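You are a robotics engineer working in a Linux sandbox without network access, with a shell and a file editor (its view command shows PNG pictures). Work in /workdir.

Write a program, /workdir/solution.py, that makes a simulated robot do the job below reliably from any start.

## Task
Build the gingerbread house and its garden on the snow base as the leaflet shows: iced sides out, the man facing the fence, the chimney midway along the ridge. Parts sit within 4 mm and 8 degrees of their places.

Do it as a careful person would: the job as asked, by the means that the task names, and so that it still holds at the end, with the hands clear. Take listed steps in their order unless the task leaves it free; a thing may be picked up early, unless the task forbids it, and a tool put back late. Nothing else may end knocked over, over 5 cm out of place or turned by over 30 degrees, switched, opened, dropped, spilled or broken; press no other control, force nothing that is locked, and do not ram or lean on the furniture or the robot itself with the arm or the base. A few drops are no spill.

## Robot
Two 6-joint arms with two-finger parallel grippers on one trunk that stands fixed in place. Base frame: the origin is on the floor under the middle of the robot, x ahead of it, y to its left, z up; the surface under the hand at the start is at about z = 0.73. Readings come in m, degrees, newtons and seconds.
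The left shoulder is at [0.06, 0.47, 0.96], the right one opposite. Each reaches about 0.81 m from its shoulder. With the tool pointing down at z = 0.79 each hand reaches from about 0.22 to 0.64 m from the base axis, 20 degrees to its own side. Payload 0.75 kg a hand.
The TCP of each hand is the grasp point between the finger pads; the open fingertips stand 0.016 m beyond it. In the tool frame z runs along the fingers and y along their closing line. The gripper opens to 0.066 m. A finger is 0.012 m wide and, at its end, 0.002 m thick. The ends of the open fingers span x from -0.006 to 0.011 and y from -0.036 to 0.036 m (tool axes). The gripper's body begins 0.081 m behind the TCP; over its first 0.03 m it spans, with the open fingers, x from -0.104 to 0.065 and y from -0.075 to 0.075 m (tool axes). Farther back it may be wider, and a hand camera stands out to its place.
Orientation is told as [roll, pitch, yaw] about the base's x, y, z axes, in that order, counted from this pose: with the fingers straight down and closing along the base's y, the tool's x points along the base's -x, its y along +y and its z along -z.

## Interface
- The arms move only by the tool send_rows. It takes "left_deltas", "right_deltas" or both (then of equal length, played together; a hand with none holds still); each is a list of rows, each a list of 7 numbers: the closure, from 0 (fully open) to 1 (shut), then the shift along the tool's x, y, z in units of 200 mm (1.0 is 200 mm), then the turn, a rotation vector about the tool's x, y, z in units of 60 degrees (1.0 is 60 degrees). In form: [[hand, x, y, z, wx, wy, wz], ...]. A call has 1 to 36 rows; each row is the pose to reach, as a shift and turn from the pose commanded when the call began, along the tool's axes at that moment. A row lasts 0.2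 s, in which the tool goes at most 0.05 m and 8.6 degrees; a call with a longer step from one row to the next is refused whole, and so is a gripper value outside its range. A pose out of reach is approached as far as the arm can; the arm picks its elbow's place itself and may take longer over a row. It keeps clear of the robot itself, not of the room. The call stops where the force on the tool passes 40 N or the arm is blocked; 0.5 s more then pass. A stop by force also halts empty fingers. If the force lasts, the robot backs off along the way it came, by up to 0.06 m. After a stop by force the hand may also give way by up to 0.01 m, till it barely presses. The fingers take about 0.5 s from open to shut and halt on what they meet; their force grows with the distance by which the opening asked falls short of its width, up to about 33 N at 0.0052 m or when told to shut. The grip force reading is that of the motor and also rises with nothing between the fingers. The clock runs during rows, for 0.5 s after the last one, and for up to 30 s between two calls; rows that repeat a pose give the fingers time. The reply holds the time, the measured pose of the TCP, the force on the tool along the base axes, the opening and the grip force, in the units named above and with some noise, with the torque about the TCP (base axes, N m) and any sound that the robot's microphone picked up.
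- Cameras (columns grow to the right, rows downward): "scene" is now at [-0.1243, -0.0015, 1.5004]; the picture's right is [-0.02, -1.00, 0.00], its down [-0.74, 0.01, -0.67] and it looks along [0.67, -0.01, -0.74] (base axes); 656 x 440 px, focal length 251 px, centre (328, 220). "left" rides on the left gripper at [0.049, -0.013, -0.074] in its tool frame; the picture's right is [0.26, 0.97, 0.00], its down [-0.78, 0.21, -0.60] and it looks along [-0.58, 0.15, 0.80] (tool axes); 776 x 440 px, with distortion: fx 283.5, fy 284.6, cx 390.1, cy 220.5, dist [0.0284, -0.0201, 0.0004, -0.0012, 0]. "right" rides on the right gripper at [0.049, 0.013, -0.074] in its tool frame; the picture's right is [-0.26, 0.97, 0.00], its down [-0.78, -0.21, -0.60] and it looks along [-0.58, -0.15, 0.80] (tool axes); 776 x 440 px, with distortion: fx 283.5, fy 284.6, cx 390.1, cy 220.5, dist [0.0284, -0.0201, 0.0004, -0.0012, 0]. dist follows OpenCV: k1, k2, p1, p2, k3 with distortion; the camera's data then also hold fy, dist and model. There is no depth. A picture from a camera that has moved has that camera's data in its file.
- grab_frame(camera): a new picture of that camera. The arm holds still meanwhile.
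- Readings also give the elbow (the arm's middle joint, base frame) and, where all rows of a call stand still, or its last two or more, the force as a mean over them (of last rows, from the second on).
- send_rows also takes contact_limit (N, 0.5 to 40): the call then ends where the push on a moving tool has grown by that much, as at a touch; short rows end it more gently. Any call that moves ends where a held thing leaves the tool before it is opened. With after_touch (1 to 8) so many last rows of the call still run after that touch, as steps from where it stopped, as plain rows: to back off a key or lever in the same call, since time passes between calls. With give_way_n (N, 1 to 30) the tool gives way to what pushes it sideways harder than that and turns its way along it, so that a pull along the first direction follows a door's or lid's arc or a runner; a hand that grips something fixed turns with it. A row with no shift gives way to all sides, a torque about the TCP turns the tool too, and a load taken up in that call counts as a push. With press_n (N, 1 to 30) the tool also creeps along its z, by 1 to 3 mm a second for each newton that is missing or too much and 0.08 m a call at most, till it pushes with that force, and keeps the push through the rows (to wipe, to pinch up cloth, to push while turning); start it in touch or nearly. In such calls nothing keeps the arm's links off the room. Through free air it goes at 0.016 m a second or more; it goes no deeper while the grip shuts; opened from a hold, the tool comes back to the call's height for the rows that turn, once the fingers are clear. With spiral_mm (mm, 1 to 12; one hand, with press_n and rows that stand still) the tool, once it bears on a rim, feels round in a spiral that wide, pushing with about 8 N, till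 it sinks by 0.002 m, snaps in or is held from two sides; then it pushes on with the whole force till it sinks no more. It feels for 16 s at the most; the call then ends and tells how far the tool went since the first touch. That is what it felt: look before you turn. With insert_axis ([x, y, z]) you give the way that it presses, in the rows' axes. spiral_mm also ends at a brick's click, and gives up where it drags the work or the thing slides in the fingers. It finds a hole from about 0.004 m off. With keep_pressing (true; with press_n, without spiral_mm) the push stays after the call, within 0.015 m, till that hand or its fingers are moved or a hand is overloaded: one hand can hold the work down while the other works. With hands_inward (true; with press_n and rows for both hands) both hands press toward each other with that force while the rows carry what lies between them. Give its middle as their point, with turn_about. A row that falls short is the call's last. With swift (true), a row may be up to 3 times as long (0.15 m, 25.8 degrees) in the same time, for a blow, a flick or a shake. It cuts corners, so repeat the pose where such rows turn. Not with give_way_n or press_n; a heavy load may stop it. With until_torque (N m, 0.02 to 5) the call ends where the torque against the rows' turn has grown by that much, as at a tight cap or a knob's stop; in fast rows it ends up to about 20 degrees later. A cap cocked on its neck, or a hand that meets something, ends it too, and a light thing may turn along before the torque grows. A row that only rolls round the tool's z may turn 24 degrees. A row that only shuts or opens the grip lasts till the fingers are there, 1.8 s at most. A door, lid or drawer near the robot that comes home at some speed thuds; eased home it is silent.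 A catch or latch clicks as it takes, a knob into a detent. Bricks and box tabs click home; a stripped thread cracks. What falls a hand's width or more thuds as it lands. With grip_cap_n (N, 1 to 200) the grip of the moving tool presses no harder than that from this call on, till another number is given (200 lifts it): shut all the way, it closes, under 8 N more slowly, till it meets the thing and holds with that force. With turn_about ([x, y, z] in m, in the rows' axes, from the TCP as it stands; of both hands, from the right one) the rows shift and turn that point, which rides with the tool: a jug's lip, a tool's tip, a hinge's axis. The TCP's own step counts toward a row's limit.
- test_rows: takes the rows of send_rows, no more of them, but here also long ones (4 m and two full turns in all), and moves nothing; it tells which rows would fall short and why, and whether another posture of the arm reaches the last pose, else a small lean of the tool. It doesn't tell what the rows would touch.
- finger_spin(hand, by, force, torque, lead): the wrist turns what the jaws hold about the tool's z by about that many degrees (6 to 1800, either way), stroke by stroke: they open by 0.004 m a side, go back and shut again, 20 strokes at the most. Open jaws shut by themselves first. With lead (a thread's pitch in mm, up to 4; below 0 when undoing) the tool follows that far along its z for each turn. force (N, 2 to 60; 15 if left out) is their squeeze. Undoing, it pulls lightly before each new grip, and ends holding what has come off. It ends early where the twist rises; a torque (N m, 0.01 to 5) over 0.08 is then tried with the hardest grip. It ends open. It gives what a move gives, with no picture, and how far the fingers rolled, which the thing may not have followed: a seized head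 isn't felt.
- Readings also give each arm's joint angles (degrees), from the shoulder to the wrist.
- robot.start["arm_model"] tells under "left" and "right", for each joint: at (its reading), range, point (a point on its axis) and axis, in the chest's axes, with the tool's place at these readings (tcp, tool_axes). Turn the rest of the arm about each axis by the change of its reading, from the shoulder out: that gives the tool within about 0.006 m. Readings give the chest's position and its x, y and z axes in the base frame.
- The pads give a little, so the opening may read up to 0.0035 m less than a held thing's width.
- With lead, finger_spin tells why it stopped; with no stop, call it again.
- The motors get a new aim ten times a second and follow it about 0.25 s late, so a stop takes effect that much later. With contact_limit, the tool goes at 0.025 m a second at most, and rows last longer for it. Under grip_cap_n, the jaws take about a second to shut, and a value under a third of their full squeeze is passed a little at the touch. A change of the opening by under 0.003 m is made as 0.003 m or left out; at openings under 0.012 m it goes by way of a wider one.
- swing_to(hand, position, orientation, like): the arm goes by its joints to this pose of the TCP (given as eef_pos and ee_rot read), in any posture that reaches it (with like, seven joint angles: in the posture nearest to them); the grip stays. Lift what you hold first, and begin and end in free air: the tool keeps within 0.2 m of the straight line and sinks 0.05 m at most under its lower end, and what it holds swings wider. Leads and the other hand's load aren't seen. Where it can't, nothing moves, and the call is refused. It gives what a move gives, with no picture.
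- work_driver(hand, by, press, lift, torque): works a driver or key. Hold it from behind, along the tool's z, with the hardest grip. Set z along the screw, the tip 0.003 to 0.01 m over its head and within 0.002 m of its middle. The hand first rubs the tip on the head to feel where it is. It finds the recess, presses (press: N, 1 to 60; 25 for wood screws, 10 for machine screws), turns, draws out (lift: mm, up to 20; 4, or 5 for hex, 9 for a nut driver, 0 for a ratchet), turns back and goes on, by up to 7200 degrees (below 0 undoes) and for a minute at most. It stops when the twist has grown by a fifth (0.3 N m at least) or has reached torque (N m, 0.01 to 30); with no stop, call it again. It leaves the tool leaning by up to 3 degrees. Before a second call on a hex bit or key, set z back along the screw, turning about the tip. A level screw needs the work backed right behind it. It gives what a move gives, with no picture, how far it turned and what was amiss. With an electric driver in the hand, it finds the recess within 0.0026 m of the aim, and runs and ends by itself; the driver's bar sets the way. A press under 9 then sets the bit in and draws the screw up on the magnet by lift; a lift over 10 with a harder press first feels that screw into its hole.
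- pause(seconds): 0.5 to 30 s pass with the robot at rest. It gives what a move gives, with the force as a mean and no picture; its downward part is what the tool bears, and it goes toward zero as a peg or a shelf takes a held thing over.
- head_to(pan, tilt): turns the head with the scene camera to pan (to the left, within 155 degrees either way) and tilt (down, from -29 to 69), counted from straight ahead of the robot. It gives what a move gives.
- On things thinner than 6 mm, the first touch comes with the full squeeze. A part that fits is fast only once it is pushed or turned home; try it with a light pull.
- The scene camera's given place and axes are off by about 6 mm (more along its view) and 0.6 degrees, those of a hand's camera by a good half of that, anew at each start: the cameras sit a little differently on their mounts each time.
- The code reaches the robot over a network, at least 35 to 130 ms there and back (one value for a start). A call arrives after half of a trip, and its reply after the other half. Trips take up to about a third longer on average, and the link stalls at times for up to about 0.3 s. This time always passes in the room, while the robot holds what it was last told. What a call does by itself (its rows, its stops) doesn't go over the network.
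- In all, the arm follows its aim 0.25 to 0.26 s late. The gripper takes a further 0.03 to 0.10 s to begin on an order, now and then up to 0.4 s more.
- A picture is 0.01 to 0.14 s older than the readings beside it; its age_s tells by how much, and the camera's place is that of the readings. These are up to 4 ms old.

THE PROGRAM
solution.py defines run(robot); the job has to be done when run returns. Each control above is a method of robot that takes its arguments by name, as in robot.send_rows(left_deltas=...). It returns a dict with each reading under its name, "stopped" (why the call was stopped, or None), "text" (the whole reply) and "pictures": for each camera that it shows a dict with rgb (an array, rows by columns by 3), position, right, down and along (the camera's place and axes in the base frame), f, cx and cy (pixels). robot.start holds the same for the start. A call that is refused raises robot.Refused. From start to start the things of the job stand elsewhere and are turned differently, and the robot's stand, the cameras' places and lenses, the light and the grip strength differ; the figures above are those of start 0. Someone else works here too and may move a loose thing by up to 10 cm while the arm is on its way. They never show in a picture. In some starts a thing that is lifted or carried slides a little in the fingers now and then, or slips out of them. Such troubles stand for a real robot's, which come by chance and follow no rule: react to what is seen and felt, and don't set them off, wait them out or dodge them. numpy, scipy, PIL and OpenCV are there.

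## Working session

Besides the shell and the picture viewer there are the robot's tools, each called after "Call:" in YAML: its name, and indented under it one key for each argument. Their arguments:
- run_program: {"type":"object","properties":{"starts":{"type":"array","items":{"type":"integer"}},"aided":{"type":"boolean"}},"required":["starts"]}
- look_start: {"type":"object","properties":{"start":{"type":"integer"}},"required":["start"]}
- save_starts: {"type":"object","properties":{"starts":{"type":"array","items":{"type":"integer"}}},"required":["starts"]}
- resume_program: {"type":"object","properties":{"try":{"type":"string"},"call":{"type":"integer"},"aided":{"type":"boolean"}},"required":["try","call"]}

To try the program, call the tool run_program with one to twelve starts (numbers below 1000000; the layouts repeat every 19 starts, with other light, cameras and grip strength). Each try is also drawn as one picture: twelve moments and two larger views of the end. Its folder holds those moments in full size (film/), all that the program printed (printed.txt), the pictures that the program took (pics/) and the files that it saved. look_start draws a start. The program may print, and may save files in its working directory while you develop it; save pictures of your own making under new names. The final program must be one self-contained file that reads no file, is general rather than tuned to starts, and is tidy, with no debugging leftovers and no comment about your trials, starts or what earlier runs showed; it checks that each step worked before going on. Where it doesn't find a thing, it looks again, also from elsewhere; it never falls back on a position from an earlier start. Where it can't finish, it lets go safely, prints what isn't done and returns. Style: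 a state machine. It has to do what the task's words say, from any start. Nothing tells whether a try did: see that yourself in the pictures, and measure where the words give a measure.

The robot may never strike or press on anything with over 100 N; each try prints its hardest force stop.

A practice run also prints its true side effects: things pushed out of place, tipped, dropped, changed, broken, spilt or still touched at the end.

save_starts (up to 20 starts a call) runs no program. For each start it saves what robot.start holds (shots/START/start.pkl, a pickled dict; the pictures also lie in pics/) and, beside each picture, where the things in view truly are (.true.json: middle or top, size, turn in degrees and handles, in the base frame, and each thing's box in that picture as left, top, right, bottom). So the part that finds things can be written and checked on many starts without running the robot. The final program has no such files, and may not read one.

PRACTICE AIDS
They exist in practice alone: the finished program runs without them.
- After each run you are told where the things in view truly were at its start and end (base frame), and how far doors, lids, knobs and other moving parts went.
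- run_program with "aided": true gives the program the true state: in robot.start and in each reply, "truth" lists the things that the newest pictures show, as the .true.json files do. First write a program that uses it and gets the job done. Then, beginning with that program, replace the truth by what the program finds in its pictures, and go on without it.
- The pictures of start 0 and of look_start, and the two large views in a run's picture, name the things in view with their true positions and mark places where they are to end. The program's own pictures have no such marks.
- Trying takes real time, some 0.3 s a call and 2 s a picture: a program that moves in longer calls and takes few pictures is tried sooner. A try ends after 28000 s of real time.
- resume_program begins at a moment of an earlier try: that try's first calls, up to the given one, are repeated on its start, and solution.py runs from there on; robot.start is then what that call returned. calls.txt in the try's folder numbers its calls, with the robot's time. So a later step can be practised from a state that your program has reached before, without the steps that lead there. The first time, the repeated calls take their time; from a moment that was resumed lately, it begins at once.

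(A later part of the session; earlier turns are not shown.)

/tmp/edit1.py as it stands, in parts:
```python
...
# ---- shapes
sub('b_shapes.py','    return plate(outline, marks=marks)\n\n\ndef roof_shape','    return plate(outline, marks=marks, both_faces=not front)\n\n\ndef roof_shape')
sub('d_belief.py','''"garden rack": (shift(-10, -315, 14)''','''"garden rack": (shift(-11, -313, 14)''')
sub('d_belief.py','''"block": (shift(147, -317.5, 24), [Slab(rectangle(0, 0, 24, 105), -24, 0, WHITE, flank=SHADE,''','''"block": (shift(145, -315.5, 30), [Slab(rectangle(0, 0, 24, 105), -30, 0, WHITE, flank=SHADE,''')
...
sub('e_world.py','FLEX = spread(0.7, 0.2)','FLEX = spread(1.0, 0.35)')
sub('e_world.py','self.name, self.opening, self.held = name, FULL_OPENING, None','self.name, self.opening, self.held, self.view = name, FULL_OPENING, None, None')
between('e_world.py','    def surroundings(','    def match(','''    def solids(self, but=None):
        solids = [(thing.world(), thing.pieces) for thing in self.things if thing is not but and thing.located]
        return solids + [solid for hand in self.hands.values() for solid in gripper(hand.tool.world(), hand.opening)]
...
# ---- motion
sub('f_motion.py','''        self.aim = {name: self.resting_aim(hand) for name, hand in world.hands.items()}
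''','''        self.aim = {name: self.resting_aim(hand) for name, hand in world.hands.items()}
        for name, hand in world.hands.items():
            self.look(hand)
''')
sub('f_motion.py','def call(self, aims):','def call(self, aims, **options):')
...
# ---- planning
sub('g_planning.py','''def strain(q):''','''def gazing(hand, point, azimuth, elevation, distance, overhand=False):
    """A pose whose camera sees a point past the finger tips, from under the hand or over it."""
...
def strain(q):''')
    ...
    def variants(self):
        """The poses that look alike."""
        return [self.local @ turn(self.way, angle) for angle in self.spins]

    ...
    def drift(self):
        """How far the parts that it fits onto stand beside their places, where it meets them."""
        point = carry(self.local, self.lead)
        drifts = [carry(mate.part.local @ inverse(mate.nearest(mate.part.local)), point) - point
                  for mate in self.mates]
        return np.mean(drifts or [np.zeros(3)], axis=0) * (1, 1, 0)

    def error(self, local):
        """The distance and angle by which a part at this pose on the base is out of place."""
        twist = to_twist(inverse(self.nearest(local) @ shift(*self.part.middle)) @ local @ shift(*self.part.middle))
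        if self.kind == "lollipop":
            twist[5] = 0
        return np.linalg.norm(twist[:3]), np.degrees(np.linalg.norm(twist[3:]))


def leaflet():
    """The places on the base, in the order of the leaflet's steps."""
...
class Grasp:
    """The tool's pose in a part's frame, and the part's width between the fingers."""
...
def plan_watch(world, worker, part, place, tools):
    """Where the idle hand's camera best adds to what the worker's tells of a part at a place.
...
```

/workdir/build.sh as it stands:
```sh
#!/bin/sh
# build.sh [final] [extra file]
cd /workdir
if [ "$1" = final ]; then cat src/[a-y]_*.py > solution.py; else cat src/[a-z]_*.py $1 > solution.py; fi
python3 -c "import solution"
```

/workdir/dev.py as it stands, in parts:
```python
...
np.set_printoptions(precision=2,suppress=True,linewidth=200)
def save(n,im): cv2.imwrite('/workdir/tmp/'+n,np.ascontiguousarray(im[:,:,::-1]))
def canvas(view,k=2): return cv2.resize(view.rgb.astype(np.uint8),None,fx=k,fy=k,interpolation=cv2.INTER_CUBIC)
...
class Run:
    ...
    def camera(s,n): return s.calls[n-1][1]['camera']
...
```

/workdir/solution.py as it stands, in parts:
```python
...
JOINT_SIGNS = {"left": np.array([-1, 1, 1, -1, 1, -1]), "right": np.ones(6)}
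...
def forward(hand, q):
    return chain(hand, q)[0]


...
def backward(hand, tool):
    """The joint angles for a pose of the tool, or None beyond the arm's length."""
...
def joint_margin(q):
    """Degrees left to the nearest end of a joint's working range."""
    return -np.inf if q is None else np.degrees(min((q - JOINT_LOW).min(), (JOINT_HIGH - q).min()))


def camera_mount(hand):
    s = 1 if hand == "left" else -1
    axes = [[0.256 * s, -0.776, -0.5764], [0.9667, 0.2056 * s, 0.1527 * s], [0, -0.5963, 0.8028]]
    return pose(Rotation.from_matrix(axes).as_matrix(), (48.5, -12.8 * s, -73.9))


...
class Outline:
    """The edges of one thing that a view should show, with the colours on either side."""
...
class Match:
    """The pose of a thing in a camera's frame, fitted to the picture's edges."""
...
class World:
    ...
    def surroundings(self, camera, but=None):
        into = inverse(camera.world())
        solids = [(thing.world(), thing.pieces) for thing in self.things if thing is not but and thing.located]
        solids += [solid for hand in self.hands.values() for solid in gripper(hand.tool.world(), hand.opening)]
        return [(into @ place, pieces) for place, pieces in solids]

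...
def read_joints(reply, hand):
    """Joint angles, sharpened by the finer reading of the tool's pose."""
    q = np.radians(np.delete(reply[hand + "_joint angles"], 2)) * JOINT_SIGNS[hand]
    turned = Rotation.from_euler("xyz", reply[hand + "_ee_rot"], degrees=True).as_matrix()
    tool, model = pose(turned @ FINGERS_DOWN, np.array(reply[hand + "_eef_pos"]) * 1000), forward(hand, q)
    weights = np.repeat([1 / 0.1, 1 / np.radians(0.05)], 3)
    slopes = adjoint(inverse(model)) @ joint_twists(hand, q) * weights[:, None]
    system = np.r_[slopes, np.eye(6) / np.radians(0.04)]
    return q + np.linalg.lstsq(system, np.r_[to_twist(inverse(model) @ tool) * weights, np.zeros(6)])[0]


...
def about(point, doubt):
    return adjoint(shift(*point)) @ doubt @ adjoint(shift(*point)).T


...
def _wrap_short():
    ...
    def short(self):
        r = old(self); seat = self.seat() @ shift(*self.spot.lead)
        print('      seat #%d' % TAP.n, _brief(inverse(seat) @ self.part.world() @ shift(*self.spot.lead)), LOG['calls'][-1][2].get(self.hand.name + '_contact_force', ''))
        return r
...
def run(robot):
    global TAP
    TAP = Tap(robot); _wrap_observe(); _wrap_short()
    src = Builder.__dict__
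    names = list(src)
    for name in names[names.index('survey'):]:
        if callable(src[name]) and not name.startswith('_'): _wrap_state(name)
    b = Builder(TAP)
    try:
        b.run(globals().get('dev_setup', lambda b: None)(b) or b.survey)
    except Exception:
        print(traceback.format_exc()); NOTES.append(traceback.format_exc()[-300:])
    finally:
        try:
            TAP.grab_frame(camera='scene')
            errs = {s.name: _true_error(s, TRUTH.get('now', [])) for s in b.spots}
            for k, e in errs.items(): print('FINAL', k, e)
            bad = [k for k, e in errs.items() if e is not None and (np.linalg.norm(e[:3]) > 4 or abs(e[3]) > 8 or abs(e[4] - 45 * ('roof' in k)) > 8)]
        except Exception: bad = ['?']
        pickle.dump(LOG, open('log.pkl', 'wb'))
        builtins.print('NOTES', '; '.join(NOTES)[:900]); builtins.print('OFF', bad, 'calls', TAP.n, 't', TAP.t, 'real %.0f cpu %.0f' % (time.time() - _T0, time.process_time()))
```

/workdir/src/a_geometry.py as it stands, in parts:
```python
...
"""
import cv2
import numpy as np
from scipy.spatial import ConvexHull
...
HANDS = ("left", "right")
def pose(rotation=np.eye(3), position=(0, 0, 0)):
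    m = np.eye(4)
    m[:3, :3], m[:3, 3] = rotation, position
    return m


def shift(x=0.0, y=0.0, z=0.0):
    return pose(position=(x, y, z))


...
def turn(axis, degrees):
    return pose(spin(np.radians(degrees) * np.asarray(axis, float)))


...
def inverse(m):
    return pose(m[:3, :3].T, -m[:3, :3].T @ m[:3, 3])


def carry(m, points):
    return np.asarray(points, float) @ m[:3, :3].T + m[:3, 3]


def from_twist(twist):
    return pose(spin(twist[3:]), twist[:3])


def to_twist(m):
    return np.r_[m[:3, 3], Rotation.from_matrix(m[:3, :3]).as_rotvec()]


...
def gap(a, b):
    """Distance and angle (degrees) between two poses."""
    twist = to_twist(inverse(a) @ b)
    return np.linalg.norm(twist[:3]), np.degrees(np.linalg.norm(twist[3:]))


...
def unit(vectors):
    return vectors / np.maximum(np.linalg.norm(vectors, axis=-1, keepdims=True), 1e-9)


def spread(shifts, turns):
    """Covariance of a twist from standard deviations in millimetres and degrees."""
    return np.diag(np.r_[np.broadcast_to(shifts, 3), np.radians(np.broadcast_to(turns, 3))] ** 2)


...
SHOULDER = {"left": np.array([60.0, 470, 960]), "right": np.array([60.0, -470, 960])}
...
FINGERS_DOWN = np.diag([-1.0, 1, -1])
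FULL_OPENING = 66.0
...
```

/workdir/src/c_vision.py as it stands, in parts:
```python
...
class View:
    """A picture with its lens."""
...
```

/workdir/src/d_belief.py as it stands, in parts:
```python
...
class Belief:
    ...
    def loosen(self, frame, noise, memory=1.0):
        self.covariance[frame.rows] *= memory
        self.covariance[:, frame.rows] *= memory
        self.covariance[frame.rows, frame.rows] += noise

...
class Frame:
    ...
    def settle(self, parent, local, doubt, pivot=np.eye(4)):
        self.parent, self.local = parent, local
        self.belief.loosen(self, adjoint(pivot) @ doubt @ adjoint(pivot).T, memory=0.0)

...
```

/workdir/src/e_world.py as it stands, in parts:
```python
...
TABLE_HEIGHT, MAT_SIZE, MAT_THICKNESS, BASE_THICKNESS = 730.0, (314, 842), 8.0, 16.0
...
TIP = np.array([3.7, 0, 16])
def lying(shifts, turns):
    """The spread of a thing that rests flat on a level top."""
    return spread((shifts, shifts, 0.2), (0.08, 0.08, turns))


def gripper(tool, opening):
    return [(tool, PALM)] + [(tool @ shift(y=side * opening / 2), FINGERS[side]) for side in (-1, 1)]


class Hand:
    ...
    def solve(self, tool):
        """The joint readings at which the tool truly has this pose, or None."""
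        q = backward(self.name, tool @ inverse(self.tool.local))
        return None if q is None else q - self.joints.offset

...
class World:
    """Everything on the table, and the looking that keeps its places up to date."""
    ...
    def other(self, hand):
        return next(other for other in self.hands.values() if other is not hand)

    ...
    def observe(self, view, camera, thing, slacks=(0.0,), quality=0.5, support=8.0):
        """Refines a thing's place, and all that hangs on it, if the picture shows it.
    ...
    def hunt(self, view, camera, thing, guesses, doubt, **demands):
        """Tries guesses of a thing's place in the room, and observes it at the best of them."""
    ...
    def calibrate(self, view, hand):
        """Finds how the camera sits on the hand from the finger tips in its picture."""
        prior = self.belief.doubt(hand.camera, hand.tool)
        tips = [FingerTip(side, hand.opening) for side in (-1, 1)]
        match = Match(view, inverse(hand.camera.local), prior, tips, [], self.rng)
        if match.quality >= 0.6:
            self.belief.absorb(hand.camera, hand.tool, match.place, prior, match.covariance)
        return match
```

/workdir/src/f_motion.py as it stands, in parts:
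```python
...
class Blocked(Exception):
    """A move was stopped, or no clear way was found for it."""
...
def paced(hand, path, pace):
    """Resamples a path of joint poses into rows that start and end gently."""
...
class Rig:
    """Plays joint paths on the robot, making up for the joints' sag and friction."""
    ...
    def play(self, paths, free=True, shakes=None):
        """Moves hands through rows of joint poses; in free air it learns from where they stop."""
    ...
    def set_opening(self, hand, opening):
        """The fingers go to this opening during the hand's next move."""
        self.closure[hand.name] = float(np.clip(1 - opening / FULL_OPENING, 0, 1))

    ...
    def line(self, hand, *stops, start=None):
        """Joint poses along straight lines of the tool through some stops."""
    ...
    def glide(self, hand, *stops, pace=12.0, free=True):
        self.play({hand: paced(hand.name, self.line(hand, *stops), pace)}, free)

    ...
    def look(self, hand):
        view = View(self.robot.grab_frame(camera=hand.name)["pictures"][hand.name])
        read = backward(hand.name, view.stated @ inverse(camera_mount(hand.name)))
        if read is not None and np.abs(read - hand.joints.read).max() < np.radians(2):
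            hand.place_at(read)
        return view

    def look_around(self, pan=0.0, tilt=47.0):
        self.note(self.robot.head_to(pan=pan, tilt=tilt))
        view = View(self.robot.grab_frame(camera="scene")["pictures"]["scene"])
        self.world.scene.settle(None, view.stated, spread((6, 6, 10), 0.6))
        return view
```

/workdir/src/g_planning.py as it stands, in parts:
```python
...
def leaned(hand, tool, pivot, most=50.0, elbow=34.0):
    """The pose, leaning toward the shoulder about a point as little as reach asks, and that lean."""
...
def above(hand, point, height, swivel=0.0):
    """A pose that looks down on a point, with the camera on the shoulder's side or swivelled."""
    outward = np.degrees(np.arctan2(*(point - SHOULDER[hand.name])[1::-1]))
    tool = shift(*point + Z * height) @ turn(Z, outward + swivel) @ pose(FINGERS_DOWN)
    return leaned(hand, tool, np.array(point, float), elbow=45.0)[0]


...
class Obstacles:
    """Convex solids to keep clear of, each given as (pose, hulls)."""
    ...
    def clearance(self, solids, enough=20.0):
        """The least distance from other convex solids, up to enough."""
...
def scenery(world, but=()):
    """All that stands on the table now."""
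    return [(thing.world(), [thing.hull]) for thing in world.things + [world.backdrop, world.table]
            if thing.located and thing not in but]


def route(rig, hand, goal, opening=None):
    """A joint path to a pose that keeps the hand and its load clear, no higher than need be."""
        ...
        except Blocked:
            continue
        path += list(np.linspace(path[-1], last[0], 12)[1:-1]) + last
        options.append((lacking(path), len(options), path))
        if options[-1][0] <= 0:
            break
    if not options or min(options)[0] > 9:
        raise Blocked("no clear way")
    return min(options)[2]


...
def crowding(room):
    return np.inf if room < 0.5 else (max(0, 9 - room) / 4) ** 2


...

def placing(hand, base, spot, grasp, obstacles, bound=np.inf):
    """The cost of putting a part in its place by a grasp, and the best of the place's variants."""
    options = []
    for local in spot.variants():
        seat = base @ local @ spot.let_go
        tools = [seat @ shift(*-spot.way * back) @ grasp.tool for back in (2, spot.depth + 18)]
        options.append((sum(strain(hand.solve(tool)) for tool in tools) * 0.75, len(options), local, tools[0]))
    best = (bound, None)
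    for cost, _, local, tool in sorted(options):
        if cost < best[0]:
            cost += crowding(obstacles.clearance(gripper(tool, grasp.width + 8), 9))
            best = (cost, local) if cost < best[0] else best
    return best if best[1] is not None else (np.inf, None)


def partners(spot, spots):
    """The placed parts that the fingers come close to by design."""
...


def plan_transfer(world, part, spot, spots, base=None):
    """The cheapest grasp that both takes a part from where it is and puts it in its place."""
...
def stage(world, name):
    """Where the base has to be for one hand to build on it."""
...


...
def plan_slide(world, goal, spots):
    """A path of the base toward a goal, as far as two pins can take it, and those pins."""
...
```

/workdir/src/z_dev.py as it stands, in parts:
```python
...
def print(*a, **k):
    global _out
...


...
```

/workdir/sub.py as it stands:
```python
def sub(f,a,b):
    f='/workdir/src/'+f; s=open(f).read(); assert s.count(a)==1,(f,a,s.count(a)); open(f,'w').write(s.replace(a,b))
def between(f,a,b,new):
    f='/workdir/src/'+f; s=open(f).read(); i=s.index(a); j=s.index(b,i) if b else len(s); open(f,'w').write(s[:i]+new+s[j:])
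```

```bash
cd /workdir && grep -l "RACKS = " src/*; ls -t /tmp/bash_jobs.*/ | head -3; for d in $(ls -td /tmp/bash_jobs.*/* | head -3); do ls -la $d | tail -n +4; done; head -5 src/h_builder.py
```

```text
src/e_world.py
fff7dba94741
-rw-r--r-- 1 agent agent    5 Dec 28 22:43 pid
-rw-r--r-- 1 agent agent    0 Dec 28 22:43 stderr
-rw-r--r-- 1 agent agent   28 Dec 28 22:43 stdout
-rw-r--r-- 1 agent agent  311 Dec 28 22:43 waiter
# ---------------------------------------------------------------- the state machine

PARKED = {name: shift(250, side * 520, 1050) @ pose(FINGERS_DOWN) for name, side in zip(HANDS, (1, -1))}
RESTING = (lying(0.3, 0.1), lying(6, 3), lying(30, 10))
STANDING = (spread(0.2, 0.3), spread(3, 5))
```

```bash
cd /workdir && python3 - <<'EOF'
s=open('/tmp/edit1.py').read().split('\n')
s=[l.replace('d_belief.py','e_world.py') if ('rack' in l or 'block' in l or '32.5' in l) and l.startswith('sub(') else l for l in s if not l.startswith("sub('b_shapes.py'")]
open('/tmp/edit1.py','w').write('\n'.join(s))
EOF
python3 /tmp/edit1.py
cat > src/h_builder.py <<'EOF'
# ---------------------------------------------------------------- the state machine

PARKED = {name: shift(250, side * 520, 1050) @ pose(FINGERS_DOWN) for name, side in zip(HANDS, (1, -1))}
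RESTING = (lying(0.3, 0.1), lying(6, 3), lying(30, 10))
STANDING = (spread(0.2, 0.3), spread(3, 5))
SLIDING = [spread((s, 0.1, s), (s, 2 * s, s / 2)) for s in (0.25, 2.5)] + [spread((7, 0.1, 7), (3, 15, 1.5))]
GRIP_FORCE = {"wall": 20, "front gable": 20, "back gable": 20, "roof": 20, "lollipop": 12}
LIGHT_GRIP_FORCE = 15


def shake(count, degrees):
    """A small circling of the wrist over some rows, which dies away at the end."""
    phase = np.arange(count) * 2 * np.pi / 4.5
    size = np.radians(degrees) * np.clip((count - 1 - np.arange(count)) / 2, 0, 1)
    return np.outer(size * np.cos(phase), np.eye(6)[3]) + np.outer(size * np.sin(phase), np.eye(6)[4])


class Builder:
    """Each state is a method that does one step, checks it and returns the next state."""

    def __init__(self, robot):
        self.world, self.spots = World(), leaflet()
        self.rig = Rig(robot, self.world)
        self.spot = self.hand = self.part = self.grasp = self.variant = None
        self.slides = self.mishaps = self.jams = 0

    def run(self, state):
        while state:
            try:
                state = state()
            except Blocked as trouble:
                print("blocked:", trouble)
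                state = self.back_off
            except Dropped:
                state = self.dropped

    # ---- helpers

    def travel(self, hand, goal, opening=None):
        path = route(self.rig, hand, goal, opening)
        self.rig.play({hand: paced(hand.name, path, 22.0 if hand.held else 35.0)})

    def park(self, hand):
        if gap(hand.tool.world(), PARKED[hand.name])[0] > 60:
            self.travel(hand, PARKED[hand.name])

    def study(self, hand, *things):
        """Takes a picture with a hand's camera; tells whether it shows the last of the things."""
        view, world = self.rig.look(hand), self.world
        if not hand.held and hand.opening > 60 and hand.calibrations < 3:
            hand.calibrations += world.calibrate(view, hand)
        for thing in things:
            if thing is self.hand_load():
                slacks = [about(inverse(thing.local) @ shift(*TIP), slack) for slack in SLIDING]
            else:
                slacks = STANDING if thing in world.parts else RESTING
            match = world.observe(view, hand.camera, thing, slacks, quality=0.4, support=5.0)
        return match.accepted

    def hand_load(self):
        return self.hand and self.hand.held

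    def overlook(self, hand, thing, height=130.0, swivel=0.0, point=(0, 0, 0)):
        point = carry(thing.world(), point)
        point -= 45 * unit((point - SHOULDER[hand.name]) * (1, 1, 0))
        self.rig.set_opening(hand, FULL_OPENING)
        self.travel(hand, above(hand, point, height, swivel), FULL_OPENING)
        return self.study(hand, thing)

    def grip_tool(self, back=0.0):
        """The tool's pose for gripping the part, or so far back from it."""
        tool = self.part.world() @ self.grasp.tool
        tool = leaned(self.hand, tool, carry(tool, TIP), 10.0, 38.0)[0] @ shift(z=-back)
        return leaned(self.hand, tool, tool[:3, 3], elbow=28.0)[0]

    def grip_depth(self):
        """How far the fingers reach over the part."""
        return TIP[2] - carry(inverse(self.grasp.tool), self.part.hull.corners)[:, 2].min()

    def seat(self, back=0.0):
        """The part's pose so far back from where it is to be let go."""
        place = self.world.base.world() @ shift(*self.spot.drift()) @ self.variant
        return place @ shift(*-self.spot.way * back) @ self.spot.let_go

    def seat_tool(self, back):
        tool = self.seat(back) @ inverse(self.part.local)
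        return leaned(self.hand, tool, carry(self.seat(back), self.spot.lead), elbow=24.0)[0]

    def short_of_seat(self):
        """How far the held part's lead is from its seat: along its way in, and across it."""
        miss = carry(inverse(self.seat()) @ self.part.world(), self.spot.lead) - self.spot.lead
        return -miss @ self.spot.way, np.linalg.norm(np.cross(miss, self.spot.way))

    def study_seat(self):
        """Looks at the part and its place with both hands' cameras; tells whether one sees the part."""
        things = [self.world.base, *[mate.part for mate in self.spot.mates], self.part]
        return any([self.study(hand, *things) for hand in (self.world.other(self.hand), self.hand)])

    # ---- states

    def survey(self):
        """Finds the mat, the racks and the base, and calibrates both arms on them."""
        world, rig = self.world, self.rig
        rig.play({hand: paced(name, [hand.joints.read, hand.solve(PARKED[name])], 40.0)
                  for name, hand in world.hands.items()})
        view, world.base.located = rig.look_around(), False
        for thing in (world.mat, *world.racks.values()):
            world.observe(view, world.scene, thing, quality=0.3)
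        guesses = [world.mat.world() @ shift(z=BASE_THICKNESS) @ turn(Z, yaw) for yaw in range(0, 360, 20)]
        if not world.hunt(view, world.scene, world.base, guesses, lying(45, 7)):
            return self.finish
        for hand, rack in zip(world.hands.values(), world.racks.values()):
            self.overlook(hand, rack, 200.0)
            self.overlook(hand, world.base, 150.0, 35.0)
            self.overlook(hand, world.base, 110.0, -35.0)
            self.park(hand)
        return self.choose

    def choose(self):
        """Takes up the leaflet's next step, with the part and the grasp that suit it best."""
        world = self.world
        self.spot = next((spot for spot in self.spots if not spot.done and spot.tries < 3
                          and all(mate.done for mate in spot.mates)), None)
        if self.spot is None:
            return self.finish
        self.hand = world.hands[self.spot.hand]
        distance, angle = gap(world.base.world(), stage(world, self.spot.hand))
        if (distance > 25 or angle > 10) and self.slides < 8:
            return self.slide_base
        used = [spot.part for spot in self.spots if spot.done]
        parts = [part for part in world.parts if part.name == self.spot.kind and part not in used and part.located]
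        parts = [part for part in parts if part.parent is world.base] or parts
        plans = [(*plan_transfer(world, part, self.spot, self.spots), part) for part in parts]
        cost, self.grasp, self.variant, self.part = min(plans, key=lambda plan: plan[0], default=(np.inf, None, None, None))
        self.spot.part = self.part
        self.spot.tries += 1
        return self.choose if cost == np.inf else self.post

    def slide_base(self):
        """Turns and shifts the base toward where the hand that builds next can reach all places."""
        world, rig = self.world, self.rig
        self.slides += 1
        path, pins = plan_slide(world, stage(world, self.spot.hand), self.spots)
        for pin in pins:
            self.park(pin.hand)
        for pin in pins:
            rig.set_opening(pin.hand, 0.0)
            for height in (45, 16):
                self.travel(pin.hand, shift(z=height) @ pin.tool(world.base.world()))
                self.study(pin.hand, world.base)
            over = shift(z=10) @ pin.tool(world.base.world())
            rig.settle(pin.hand, over, TIP, (2, 1, 3))
            rig.glide(pin.hand, shift(z=-13) @ over, pace=4.0, free=False)
        path = [world.base.world() @ inverse(path[0]) @ base for base in path]
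        rig.play({pin.hand: [pin.hand.solve(shift(z=-2.5) @ pin.tool(base)) for base in path] for pin in pins}, False)
        world.base.settle(world.mat, inverse(world.mat.world()) @ path[-1], lying(8, 4))
        rig.play({pin.hand: paced(pin.hand.name, rig.line(pin.hand, shift(z=35) @ pin.hand.tool.world()), 8.0)
                  for pin in pins})
        for pin in pins:
            self.study(pin.hand, world.base)
        for pin in pins:
            self.park(pin.hand)
        return self.choose

    def post(self):
        """Sends the working hand to the part, and the other one to where it can watch the place."""
        hand, watcher, spot = self.hand, self.world.other(self.hand), self.spot
        self.rig.set_opening(hand, self.grasp.width + 16)
        self.travel(hand, self.grip_tool(self.grip_depth() + 45), self.grasp.width + 16)
        tools = [self.seat(back) @ self.grasp.tool for back in (spot.depth + 6, 0, spot.hover + 40)]
        tools.append(tools[1] @ shift(z=-self.grip_depth() - 20))
        vantage = plan_watch(self.world, hand, self.part, self.seat(spot.depth + 6), tools)
        self.rig.set_opening(watcher, FULL_OPENING)
        if gap(vantage, watcher.tool.world())[0] > 1:
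            self.travel(watcher, vantage, FULL_OPENING)
        self.study(watcher, self.world.base, *[mate.part for mate in spot.mates])
        return self.approach

    def approach(self):
        """Looks at the part from above and from just over it."""
        hand, part = self.hand, self.part
        seen = self.study(hand, part.parent, part)
        self.travel(hand, self.grip_tool(self.grip_depth() + 8), self.grasp.width + 16)
        if self.study(hand, part.parent, part):
            return self.grip
        part.located = False
        return self.choose

    def grip(self):
        """Closes on the part, lifts it clear and sees how it sits between the fingers."""
        hand, part, rig = self.hand, self.part, self.rig
        tool = self.grip_tool()
        rig.glide(hand, tool @ shift(z=-6), pace=8.0)
        rig.glide(hand, tool, pace=4.0)
        rig.settle(hand, tool, TIP, (1.5, 1.2, 1.5), 2)
        rig.grip(hand, 0.0, grip_cap_n=GRIP_FORCE.get(part.name, LIGHT_GRIP_FORCE))
        if not max(2.5, self.grasp.width - 7) < hand.opening < self.grasp.width + 5:
            rig.grip(hand, self.grasp.width + 16)
            rig.glide(hand, self.grip_tool(self.grip_depth() + 20), pace=8.0)
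            return self.choose
        planned = self.grasp.tool @ shift(*TIP)
        actual = to_twist(inverse(planned) @ inverse(part.world()) @ hand.tool.world() @ shift(*TIP))
        actual *= (1, 0, 1, 1, 1, 1) if part.name == "lollipop" else (1, 0, 1, 0, 1, 0)
        held = planned @ from_twist(actual)
        out = -part.world()[:3, :3] @ self.spot.way if part.parent is self.world.base else Z
        part.settle(hand.tool, shift(*TIP) @ inverse(held), spread((1.2, 0.3, 1.2), (2, 2, 1)), held)
        hand.held = part
        rig.glide(hand, shift(*out * (38 if part.name == "lollipop" else 22)) @ hand.tool.world(), pace=6.0)
        self.study(hand, part)
        self.jams = 0
        return self.bring

    def bring(self):
        """Carries the part to over its place."""
        hand, spot, world = self.hand, self.spot, self.world
        held = Grasp(inverse(self.part.local), self.grasp.width, 0.0)
        obstacles = Obstacles(scenery(world, [self.part] + partners(spot, self.spots)))
        if placing(hand, world.base.world(), spot, held, obstacles, only=self.variant)[0] == np.inf:
            self.variant = placing(hand, world.base.world(), spot, held, obstacles)[1]
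        if self.variant is None:
            raise Blocked("cannot place")
        self.travel(hand, self.seat_tool(spot.hover))
        self.study_seat()
        return self.align

    def align(self):
        """Lines the part up by eye, just short of where it engages."""
        hand, spot, rig = self.hand, self.spot, self.rig
        if spot.hover > spot.depth + 25 and not self.jams:
            rig.glide(hand, self.seat_tool(spot.hover - 5), pace=5.0)
        rig.glide(hand, self.seat_tool(spot.depth + 6), pace=5.0)
        self.study_seat()
        for back in (3, 2.5, 2):
            rig.glide(hand, self.seat_tool(spot.depth + back), pace=3.0)
            if self.short_of_seat()[1] < 0.8:
                break
        return self.insert

    def insert(self):
        """Eases the part home in short pushes with a slight shake, and sees whether it is home."""
        hand, spot, rig = self.hand, self.spot, self.rig
        stalls, left = 0, self.short_of_seat()[0]
        while left > 0.7 and stalls < 2:
            entering = left > spot.depth - 4 or stalls
            path = paced(hand.name, rig.line(hand, self.seat_tool(max(left - 8, -1.5))), 1.0 if entering else 2.5)
            path += path[-1:] * 6 * stalls
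            rig.play({hand: path}, False, shake(len(path), (0.3 + 0.15 * (self.jams + stalls)) * bool(entering)))
            before, left = left, self.short_of_seat()[0]
            stalls = stalls + 1 if left > before - 3 else 0
        self.world.belief.loosen(self.world.base, lying(0.7, 0.3))
        self.study_seat()
        self.jams += 1
        left = self.short_of_seat()[0]
        if left < 2.5 or self.jams > 4:
            return self.release
        return self.insert if left < spot.depth - 4 and self.jams % 2 else self.align

    def release(self):
        """Opens the fingers a little and draws them off the part."""
        hand, part, rig = self.hand, self.part, self.rig
        obstacles = Obstacles(scenery(self.world, [part]))
        opening = next((self.grasp.width + more for more in (14, 11)
                        if obstacles.clearance(gripper(hand.tool.world(), self.grasp.width + more)) > 2),
                       self.grasp.width + 7)
        hand.held = None
        part.settle(self.world.base, shift(*self.spot.drift()) @ self.variant, spread(1.2, 2.5), shift(*self.spot.lead))
        rig.grip(hand, opening)
        tool = hand.tool.world() @ shift(z=-self.grip_depth() - 15)
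        rig.glide(hand, leaned(hand, tool, tool[:3, 3], elbow=26.0)[0], pace=6.0)
        return self.inspect

    def inspect(self):
        """Checks that the part sits as the leaflet shows."""
        self.part.located = self.study_seat()
        distance, angle = self.spot.error(self.part.local)
        self.spot.done = self.part.located and distance < 3.5 and angle < 6.5
        return self.choose

    def dropped(self):
        part, self.hand.held = self.hand.held, None
        part.located = False
        self.rig.grip(self.hand, FULL_OPENING)
        self.study(self.hand, self.world.base)
        self.rig.look_around()
        return self.choose

    def back_off(self):
        self.mishaps += 1
        if self.mishaps > 3 or self.hand_load():
            return None
        for hand in self.world.hands.values():
            tool = shift(z=40) @ hand.tool.world()
            self.rig.glide(hand, leaned(hand, tool, tool[:3, 3], elbow=26.0)[0])
            self.park(hand)
        return self.choose

    def finish(self):
        for hand in self.world.hands.values():
            self.park(hand)
        for spot in self.spots:
            if not spot.done:
                print("not done:", spot.name)


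def run(robot):
    builder = Builder(robot)
    builder.run(builder.survey)


EOF
python3 - <<'EOF'
import sys; sys.path.insert(0,'/workdir')
from sub import *
sub('e_world.py','''self.held, self.view = name, FULL_OPENING, None, None
''','''self.held = name, FULL_OPENING, None
        self.view, self.calibrations = None, 0
''')
sub('e_world.py','''match.covariance)
        return match
''','''match.covariance)
        return match.quality >= 0.6
''')
sub('g_planning.py','def placing(hand, base, spot, grasp, obstacles, bound=np.inf):','def placing(hand, base, spot, grasp, obstacles, bound=np.inf, only=None):')
sub('g_planning.py','    for local in spot.variants():\n        seat = base','    for local in spot.variants() if only is None else [only]:\n        seat = base')
sub('f_motion.py','''        for name, hand in world.hands.items():
            self.look(hand)
''','''        for name, hand in world.hands.items():
            hand.view = View(robot.start["pictures"][name])
''')
EOF
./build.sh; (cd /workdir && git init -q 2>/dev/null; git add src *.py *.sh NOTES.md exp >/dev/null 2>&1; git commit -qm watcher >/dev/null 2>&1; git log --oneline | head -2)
```

```text
bash: git: command not found
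```

```bash
cd /workdir && cat > exp/dry.py <<'EOF'
"""Dry run on a kinematic fake robot with perfect, stubbed vision.  dry.py dx [extra file]"""
import sys,os,pickle,time; sys.path.insert(0,'/workdir'); os.chdir('/workdir/tmp')
import solution as S; from solution import *
from builtins import print
S0=pickle.load(open('/workdir/shots/2/start.pkl','rb'))
dx=float(sys.argv[1]); yaw=float(sys.argv[2]) if len(sys.argv)>2 else -117
S.lag=lambda hand,q,way: np.zeros(6)
class Fake:
    Refused=KeyError
    def __init__(s):
        s.q={h:read_joints(S0,h) for h in HANDS}; s.o=dict.fromkeys(HANDS,66.); s.t=0; s.start=dict(s.rep(),pictures=S0['pictures'])
    def rep(s):
        r=dict(stopped=None,text='',t=s.t)
        for h in HANDS:
            M=forward(h,s.q[h]); r[h+'_eef_pos']=M[:3,3]/1000; r[h+'_ee_rot']=Rotation.from_matrix(M[:3,:3]@FINGERS_DOWN).as_euler('xyz',degrees=True)
            r[h+'_joint angles']=np.insert(np.degrees(s.q[h]*JOINT_SIGNS[h]),2,0); r[h+'_opening']=s.o[h]/1000; r[h+'_contact_force']=np.zeros(3)
        return r
    def send_rows(s,**k):
        for h in HANDS:
            if h+'_deltas' in k:
                c=prev=forward(h,s.q[h]); rows=k[h+'_deltas']; s.t+=0.2*len(rows)+.5
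                for r in rows:
                    M=c@from_twist(np.array(r[1:])*np.repeat([200,np.radians(60)],3)); d=gap(prev,M); prev=M
                    if d[0]>50 or d[1]>8.6: print('STEP',d)
                    q=backward(h,M)
                    if joint_margin(q)<-4: print('RANGE',h,None if q is None else np.degrees(q).round())
                s.q[h]=q; want=66*(1-r[0])
                if want>0 or s.o[h]>0 and not (B[0].world.hands[h].held): s.o[h]=want
                if want==0 and 'grip_cap_n' in k: s.o[h]=B[0].grasp.width
        return s.rep()
    def head_to(s,**k): return s.rep()
    def pause(s,**k): return s.rep()
    def grab_frame(s,camera):
        p=dict(S0['pictures'][camera])
        if camera!='scene':
            C=forward(camera,s.q[camera])@camera_mount(camera); p.update(position=C[:3,3]/1000,right=C[:3,0],down=C[:3,1],along=C[:3,2])
        return dict(s.rep(),pictures={camera:p})
B=[]
def observe(self,view,camera,thing,*a,**k):
    place=inverse(camera.world())@thing.world(); m=Match.__new__(Match); m.place=place; m.prior=m.covariance=np.eye(6); m.accepted=True; m.quality=m.merit=1; m.surprise=0
    m.outline=Outline(view,place,thing.pieces,self.surroundings(camera,thing),limit=60); m.support=m.expected_support=m.outline.weight.sum(); return m
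def hunt(self,view,camera,thing,*a,**k):
    self.mat.local=shift(484+dx,32,738); thing.local=shift(-35,-35,16)@turn(Z,yaw); thing.located=True; return True
World.observe=observe; World.hunt=hunt; World.calibrate=lambda *a: True
old=getattr(S,'dev_setup',lambda b: None)
def setup(b): B.append(b); return old(b)
S.dev_setup=setup
S.run(Fake())
EOF
for dx in 0 50; do (mkdir -p tmp/d$dx; sed "s#os.chdir('/workdir/tmp')#os.chdir('/workdir/tmp/d$dx')#" exp/dry.py > tmp/dry$dx.py; python3 tmp/dry$dx.py $dx 2>&1 | tail -8 | cut -c1-600) & done; wait; grep -A4 -E "^(POST|ALIGN)" tmp/d0/trace.txt | grep -E "POST|#.*(wall|gable|roof|chimney|tree|man|fence|lolli)" | cut -c1-60 | head -70
```

```text
NOTES 408 blocked: cannot place
OFF [] calls 409 t 469.0999999999992 real 14 cpu 14
NOTES 449 not done: man
OFF [] calls 450 t 508.3999999999992 real 14 cpu 15
POST [left wall] call 35 t=69 real=2 cpu=2
      #38l wall ok q1.00 s28/28 z0.0 [-0.  0.  0.  0.  0.  0
      #50r wall ok q1.00 s0/0 z0.0 [-0. -0. -0.  0.  0.  0.]
      #51l wall ok q1.00 s21/21 z0.0 [-0.  0.  0.  0.  0.  0
POST [right wall] call 60 t=92 real=2 cpu=3
      #63l wall ok q1.00 s31/31 z0.0 [-0.  0.  0.  0.  0.  0
      #75r wall ok q1.00 s0/0 z0.0 [ 0. -0.  0.  0.  0.  0.]
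      #76l wall ok q1.00 s19/19 z0.0 [ 0. -0. -0.  0.  0.  0
POST [back gable] call 85 t=116 real=3 cpu=3
      #87r wall ok q1.00 s0/0 z0.0 [-0.  0. -0.  0.  0.  0.]
      #87r wall ok q1.00 s0/0 z0.0 [ 0. -0.  0.  0.  0.  0.]
      #101r wall ok q1.00 s0/0 z0.0 [-0.  0. -0.  0.  0.  0.
      #101r wall ok q1.00 s0/0 z0.0 [ 0. -0.  0.  0.  0.  0.
      #101r back gable ok q1.00 s0/0 z0.0 [0. 0. 0. 0. 0. 0.
POST [front gable] call 114 t=149 real=4 cpu=4
      #116r wall ok q1.00 s0/0 z0.0 [-0.  0. -0.  0.  0.  0.
      #116r wall ok q1.00 s0/0 z0.0 [ 0. -0.  0.  0.  0.  0.
      #130r wall ok q1.00 s0/0 z0.0 [-0.  0. -0.  0.  0.  0.
      #130r wall ok q1.00 s0/0 z0.0 [ 0. -0.  0.  0.  0.  0.
      #130r front gable ok q1.00 s0/0 z0.0 [ 0.  0. -0.  0. 
POST [left roof panel] call 143 t=179 real=4 cpu=5
      #145r back gable ok q1.00 s0/0 z0.0 [ 0. -0.  0.  0.  
      #145r front gable ok q1.00 s0/0 z0.0 [ 0. -0. -0.  0. 
      #158r back gable ok q1.00 s0/0 z0.0 [ 0. -0.  0.  0.  
      #158r front gable ok q1.00 s0/0 z0.0 [ 0. -0. -0.  0. 
      #158r roof ok q1.00 s0/0 z0.0 [-0. -0. -0.  0.  0.  0.
POST [right roof panel] call 168 t=205 real=5 cpu=5
      #171r back gable ok q1.00 s14/14 z0.0 [-0. -0. -0.  0.
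      #171r front gable ok q1.00 s4/4 z0.0 [0. 0. 0. 0. 0. 0
      #184r back gable ok q1.00 s1/1 z0.0 [-0. -0. -0.  0.  
      #184r front gable ok q1.00 s3/3 z0.0 [0. 0. 0. 0. 0. 0
      #184r roof ok q1.00 s75/75 z0.0 [-0.  0.  0.  0.  0.  
POST [chimney] call 216 t=278 real=7 cpu=8
      #218l roof ok q1.00 s0/0 z0.0 [ 0.  0. -0.  0.  0.  0.
      #218l roof ok q1.00 s0/0 z0.0 [ 0. -0. -0.  0.  0.  0.
      #231l roof ok q1.00 s0/0 z0.0 [ 0.  0. -0.  0.  0.  0.
      #231l roof ok q1.00 s0/0 z0.0 [ 0. -0. -0.  0.  0.  0.
      #231l chimney ok q1.00 s0/0 z0.0 [-0. -0. -0.  0.  0. 
POST [left forked tree half] call 241 t=302 real=8 cpu=8
      #244r forked tree ok q1.00 s17/17 z0.0 [-0. -0. -0.  0
      #256l forked tree ok q1.00 s0/0 z0.0 [-0.  0. -0.  0. 
      #257r forked tree ok q1.00 s17/17 z0.0 [0. 0. 0. 0. 0.
POST [right forked tree half] call 266 t=325 real=9 cpu=9
      #269r forked tree ok q1.00 s17/17 z0.0 [-0.  0.  0.  0
      #281l forked tree ok q1.00 s0/0 z0.0 [-0. -0. -0.  0. 
      #282r forked tree ok q1.00 s17/17 z0.0 [-0. -0. -0.  0
POST [left pointed tree half] call 291 t=352 real=9 cpu=10
      #293l forked tree ok q1.00 s0/0 z0.0 [ 0.  0. -0.  0. 
      #307l forked tree ok q1.00 s0/0 z0.0 [ 0.  0. -0.  0. 
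      #307l pointed tree ok q1.00 s0/0 z0.0 [-0. -0. -0.  0.
POST [right pointed tree half] call 319 t=382 real=10 cpu=11
      #321l forked tree ok q1.00 s0/0 z0.0 [ 0. -0. -0.  0. 
      #335l forked tree ok q1.00 s0/0 z0.0 [ 0. -0. -0.  0. 
      #335l pointed tree ok q1.00 s0/0 z0.0 [ 0. -0. -0.  0.
POST [left lollipop] call 347 t=410 real=11 cpu=12
      #350r lollipop ok q1.00 s13/13 z0.0 [ 0. -0.  0.  0.  
      #363l lollipop ok q1.00 s2/2 z0.0 [0. 0. 0. 0. 0. 0.]
      #364r lollipop ok q1.00 s25/25 z0.0 [ 0. -0. -0.  0.  
POST [right lollipop] call 373 t=436 real=12 cpu=13
      #376r lollipop ok q1.00 s11/11 z0.0 [ 0.  0. -0.  0.  
      #388l lollipop ok q1.00 s0/0 z0.0 [ 0. -0.  0.  0.  0.
      #389r lollipop ok q1.00 s25/25 z0.0 [-0. -0.  0.  0.  
POST [man] call 398 t=460 real=13 cpu=14
      #401r man ok q1.00 s15/15 z0.0 [-0.  0.  0.  0.  0.  0
```

```bash
cd /workdir && cat > exp/dbg1.py <<'EOF'
import inspect as _i
_src=_i.getsource(plan_watch).replace("        if cost < 6:","        c0=cost\n        if cost < 6:").replace("options.append((cost, len(options), tool))","options.append((cost, len(options), tool, c0))").replace("    return min(options)[2]","    builtins.print(part.name,sum(o[3]<6 for o in options),[(round(o[0],1),round(o[3],1),(o[1]-1)//36,(o[1]-1)%36//2*20,(o[1]-1)%2) for o in sorted(options)[:3]+options[:1]])\n    return min(options)[2]")
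exec(_src)
EOF
./build.sh exp/dbg1.py; python3 exp/dry.py 0 2>&1 | sed 's/np.float64//g' | cut -c1-200
```

```text
wall 1 [((4.5), (0.0), -1, 340, 1), (inf, inf, 0, 0, 0), (inf, inf, 0, 0, 1), ((4.5), (0.0), -1, 340, 1)]
wall 1 [((4.2), (0.0), -1, 340, 1), ((inf), (inf), 0, 0, 0), (inf, inf, 0, 0, 1), ((4.2), (0.0), -1, 340, 1)]
back gable 1 [((4.0), (0.0), -1, 340, 1), (inf, inf, 0, 0, 0), (inf, inf, 0, 0, 1), ((4.0), (0.0), -1, 340, 1)]
front gable 1 [((5.1), (0.0), -1, 340, 1), (inf, inf, 0, 0, 0), (inf, inf, 0, 0, 1), ((5.1), (0.0), -1, 340, 1)]
roof 1 [((4.9), (0.0), -1, 340, 1), (inf, inf, 0, 0, 0), (inf, inf, 0, 0, 1), ((4.9), (0.0), -1, 340, 1)]
roof 5 [((-4.1), (1.9), 1, 80, 0), ((-3.3), (2.7), 1, 60, 0), ((-3.3), (2.1), 1, 100, 0), ((6.5), (0.0), -1, 340, 1)]
chimney 1 [((1.5), (0.0), -1, 340, 1), ((inf), (inf), 0, 0, 0), ((inf), (inf), 0, 0, 1), ((1.5), (0.0), -1, 340, 1)]
forked tree 1 [((5.3), (0.0), -1, 340, 1), ((inf), (inf), 0, 0, 0), ((inf), (inf), 0, 0, 1), ((5.3), (0.0), -1, 340, 1)]
forked tree 1 [((5.3), (0.0), -1, 340, 1), (inf, inf, 0, 0, 0), (inf, inf, 0, 0, 1), ((5.3), (0.0), -1, 340, 1)]
pointed tree 1 [((4.4), (0.0), -1, 340, 1), ((inf), (inf), 0, 0, 0), ((inf), (inf), 0, 0, 1), ((4.4), (0.0), -1, 340, 1)]
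pointed tree 1 [((4.4), (0.0), -1, 340, 1), (inf, inf, 0, 0, 0), (inf, inf, 0, 0, 1), ((4.4), (0.0), -1, 340, 1)]
lollipop 1 [((-0.2), (0.0), -1, 340, 1), ((inf), (inf), 0, 0, 0), ((inf), (inf), 0, 0, 1), ((-0.2), (0.0), -1, 340, 1)]
lollipop 1 [((2.3), (0.0), -1, 340, 1), ((inf), (inf), 0, 0, 0), (inf, inf, 0, 0, 1), ((2.3), (0.0), -1, 340, 1)]
man 1 [((1.5), (0.0), -1, 340, 1), ((inf), (inf), 0, 0, 0), ((inf), (inf), 0, 0, 1), ((1.5), (0.0), -1, 340, 1)]
NOTES 408 blocked: cannot place
OFF [] calls 409 t 469.0999999999992 real 13 cpu 14
```

```bash
cd /workdir && cat > exp/dbg1.py <<'EOF'
_old=plan_watch
def plan_watch(world, worker, part, place, tools):
    watcher=world.other(worker); nw,nt=Obstacles([s for t in tools for s in gripper(t,20.)]),Obstacles(scenery(world)); point=carry(place,part.middle)-12*Z
    if part.name in('wall','front gable','forked tree'):
      for oh in (0,1):
       for d in (190,260):
        for e in (25,40):
            row=[]
            for az in range(0,360,30):
                t=gazing(watcher,point,az,e,d,oh); s=strain(watcher.solve(t)); g=gripper(t,66)
                if s<20: row.append('%d:%.0f/%.0f/%.0f'%(az,s,nw.clearance(g,60),nt.clearance(g,30)))
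            builtins.print(part.name,oh,d,e,*row)
    return _old(world,worker,part,place,tools)
EOF
./build.sh exp/dbg1.py; python3 exp/dry.py 0 2>&1 | sed -n '1,8p;17,32p' | cut -c1-200
```

```text
wall 0 190 25 30:0/-15/30 60:1/-5/30 90:0/-19/30
wall 0 190 40 60:3/-26/30
wall 0 260 25 30:0/29/30 60:3/35/30 90:0/35/30
wall 0 260 40 30:2/7/30 60:0/5/30 90:0/12/30
wall 1 190 25 30:2/40/-4
wall 1 190 40 30:0/28/5 90:1/26/9
wall 1 260 25 30:0/60/-5 90:0/60/-5
wall 1 260 40 30:0/40/30 90:0/37/30
front gable 0 190 25 30:0/-4/30 60:1/-13/30 90:0/-19/30
front gable 0 190 40 30:0/-24/30 60:0/-22/30 90:0/-21/30
front gable 0 260 25 30:0/31/30 60:2/20/30 90:0/12/30 120:2/12/30
front gable 0 260 40 30:0/-7/30 60:0/-5/30 90:0/-20/30
front gable 1 190 25 30:0/38/19 90:0/60/11
front gable 1 190 40 0:1/25/30 30:0/21/30 90:0/30/30
front gable 1 260 25 0:2/60/30 30:0/54/30 90:0/60/25
front gable 1 260 40 0:0/37/30 30:0/38/30 90:0/26/30
forked tree 0 190 25 0:0/-12/30 30:0/-7/30 210:0/-2/-6 240:0/-4/18 270:1/-10/30 330:0/-23/30
forked tree 0 190 40 0:0/-35/30 30:0/-26/30 180:3/-20/-14 210:0/-23/-2 240:0/-24/27 270:0/-25/30 300:1/-23/30 330:0/-25/30
forked tree 0 260 25 0:0/30/30 30:4/42/30 210:0/44/-1 240:0/47/30 270:0/31/30 330:0/-1/30
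forked tree 0 260 40 0:0/-10/30 30:0/7/30 210:0/7/18 240:0/6/30 270:0/-13/30 300:0/-13/30 330:0/-23/30
forked tree 1 190 25 0:0/22/16 240:1/36/-6 270:0/28/-21 330:0/20/16
forked tree 1 190 40 0:0/-8/12 30:4/13/12 240:0/10/-3 270:0/14/-4 330:0/-4/12
forked tree 1 260 25 0:0/20/-10 240:0/60/-25 270:0/60/-24 330:0/9/-10
forked tree 1 260 40 0:0/6/30 240:0/34/30 270:0/32/30 330:0/5/30
```

```bash
cd /workdir && python3 - <<'EOF'
import sys; sys.path.insert(0,'/workdir')
from sub import *
sub('g_planning.py','''    for tool in [watcher.tool.world()] + [gazing(watcher, point, azimuth, elevation, distance) for distance in (170, 220)
                                          for azimuth in range(0, 360, 20) for elevation in (27, 42)]:
''','''    views = product(range(0, 360, 20), (22, 32, 42), (200, 245, 290), (False, True))
    for tool in [watcher.tool.world()] + [gazing(watcher, point, *view) for view in views]:
''')
sub('g_planning.py','crowding((near_worker.clearance(hulls, 60) - 25) / 3) + crowding(near_things.clearance(hulls, 30) - 15)','crowding((near_worker.clearance(hulls, 45) - 18) / 3)\n            cost += crowding(near_things.clearance(hulls, 30) - 18)')
sub('a_geometry.py','import cv2\n','from itertools import product\n\nimport cv2\n')
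EOF
cat > exp/dbg1.py <<'EOF'
import inspect as _i
_src=_i.getsource(plan_watch).replace("        if cost < 6:","        c0=cost\n        if cost < 6:").replace("options.append((cost, len(options), tool))","options.append((cost, len(options), tool, c0))").replace("    return min(options)[2]","    V=[0]+list(product(range(0, 360, 20), (22, 32, 42), (200, 245, 290), (0,1)));builtins.print(part.name,sum(o[3]<6 for o in options),[(round(o[0],1),round(o[3],1),V[o[1]]) for o in sorted(options)[:3]+options[:1]])\n    return min(options)[2]")
exec(_src)
EOF
./build.sh exp/dbg1.py; python3 exp/dry.py 0 2>&1 | sed 's/np.float64//g' | tr -d '()' | cut -c1-200; tail -22 tmp/trace.txt | head -8 | cut -c1-150
```

```text
wall 32 [-4.2, 0.7, 80, 32, 290, 0, -4.0, 0.9, 80, 22, 290, 0, -4.0, 0.8, 100, 22, 290, 0, 4.5, 0.0, 0]
wall 39 [-4.2, 0.8, 80, 22, 290, 0, -4.2, 0.7, 80, 32, 290, 0, -4.0, 0.8, 100, 32, 290, 0, inf, inf, 0]
back gable 42 [-3.8, 0.8, 0, 32, 290, 1, -3.7, 0.7, 0, 42, 290, 1, -3.5, 0.7, 20, 22, 290, 0, -1.9, 0.1, 0]
front gable 47 [-4.1, 0.8, 20, 32, 200, 1, -4.0, 0.7, 20, 22, 245, 1, -4.0, 1.1, 0, 32, 245, 1, inf, inf, 0]
roof 3 [2.5, 2.5, 20, 22, 290, 0, 3.7, 5.0, 100, 22, 290, 1, 5.4, 4.6, 20, 22, 290, 1, inf, inf, 0]
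roof 80 [-5.7, 0.7, 40, 42, 200, 1, -5.6, 0.7, 40, 32, 200, 1, -5.4, 0.7, 20, 42, 200, 1, 1.6, 0.0, 0]
chimney 82 [-4.2, 0.7, 280, 32, 200, 1, -4.2, 0.7, 300, 22, 200, 1, -4.1, 0.7, 260, 22, 200, 1, 1.5, 0.0, 0]
forked tree 34 [-2.5, 0.8, 220, 22, 290, 0, -2.5, 0.8, 220, 32, 290, 0, -2.4, 0.7, 240, 42, 290, 1, -1.7, 0.3, 0]
forked tree 17 [-2.4, 1.0, 340, 22, 245, 0, -2.0, 0.8, 340, 22, 290, 0, -1.8, 0.9, 0, 32, 290, 1, 5.4, 0.1, 0]
pointed tree 50 [-3.6, 0.8, 320, 32, 245, 1, -3.4, 0.8, 340, 32, 245, 1, -3.2, 0.8, 320, 32, 290, 1, inf, inf, 0]
pointed tree 27 [-3.2, 0.7, 340, 32, 290, 1, -3.0, 0.7, 320, 32, 290, 1, -3.0, 0.8, 340, 22, 290, 0, -2.6, 0.0, 0]
lollipop 42 [0.3, 0.7, 300, 42, 245, 1, 0.3, 0.7, 280, 42, 245, 1, 0.3, 0.8, 280, 22, 245, 0, inf, inf, 0]
lollipop 15 [-0.1, 0.0, 0, 0.2, 0.7, 300, 42, 290, 1, 0.2, 0.8, 280, 22, 290, 0, -0.1, 0.0, 0]
man 12 [-2.4, 0.0, 0, -1.5, 0.8, 260, 22, 290, 0, -1.0, 1.6, 0, 22, 290, 0, -2.4, 0.0, 0]
NOTES 420 blocked: cannot place
OFF [] calls 421 t 533.6999999999992 real 20 cpu 21
GRIP [man] call 415 t=529 real=20 cpu=21
      #420r man ok q1.00 s11/11 z0.0 [-0.  0.  0.  0.  0.  0.]
    held [ 0.  -0.  -0.   0.  -3.8  0. ] 6.0
BRING [man] call 420 t=534 real=20 cpu=21
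blocked: cannot place
BACK_OFF [man] call 420 t=534 real=20 cpu=21
FINAL left wall None
FINAL right wall None
```

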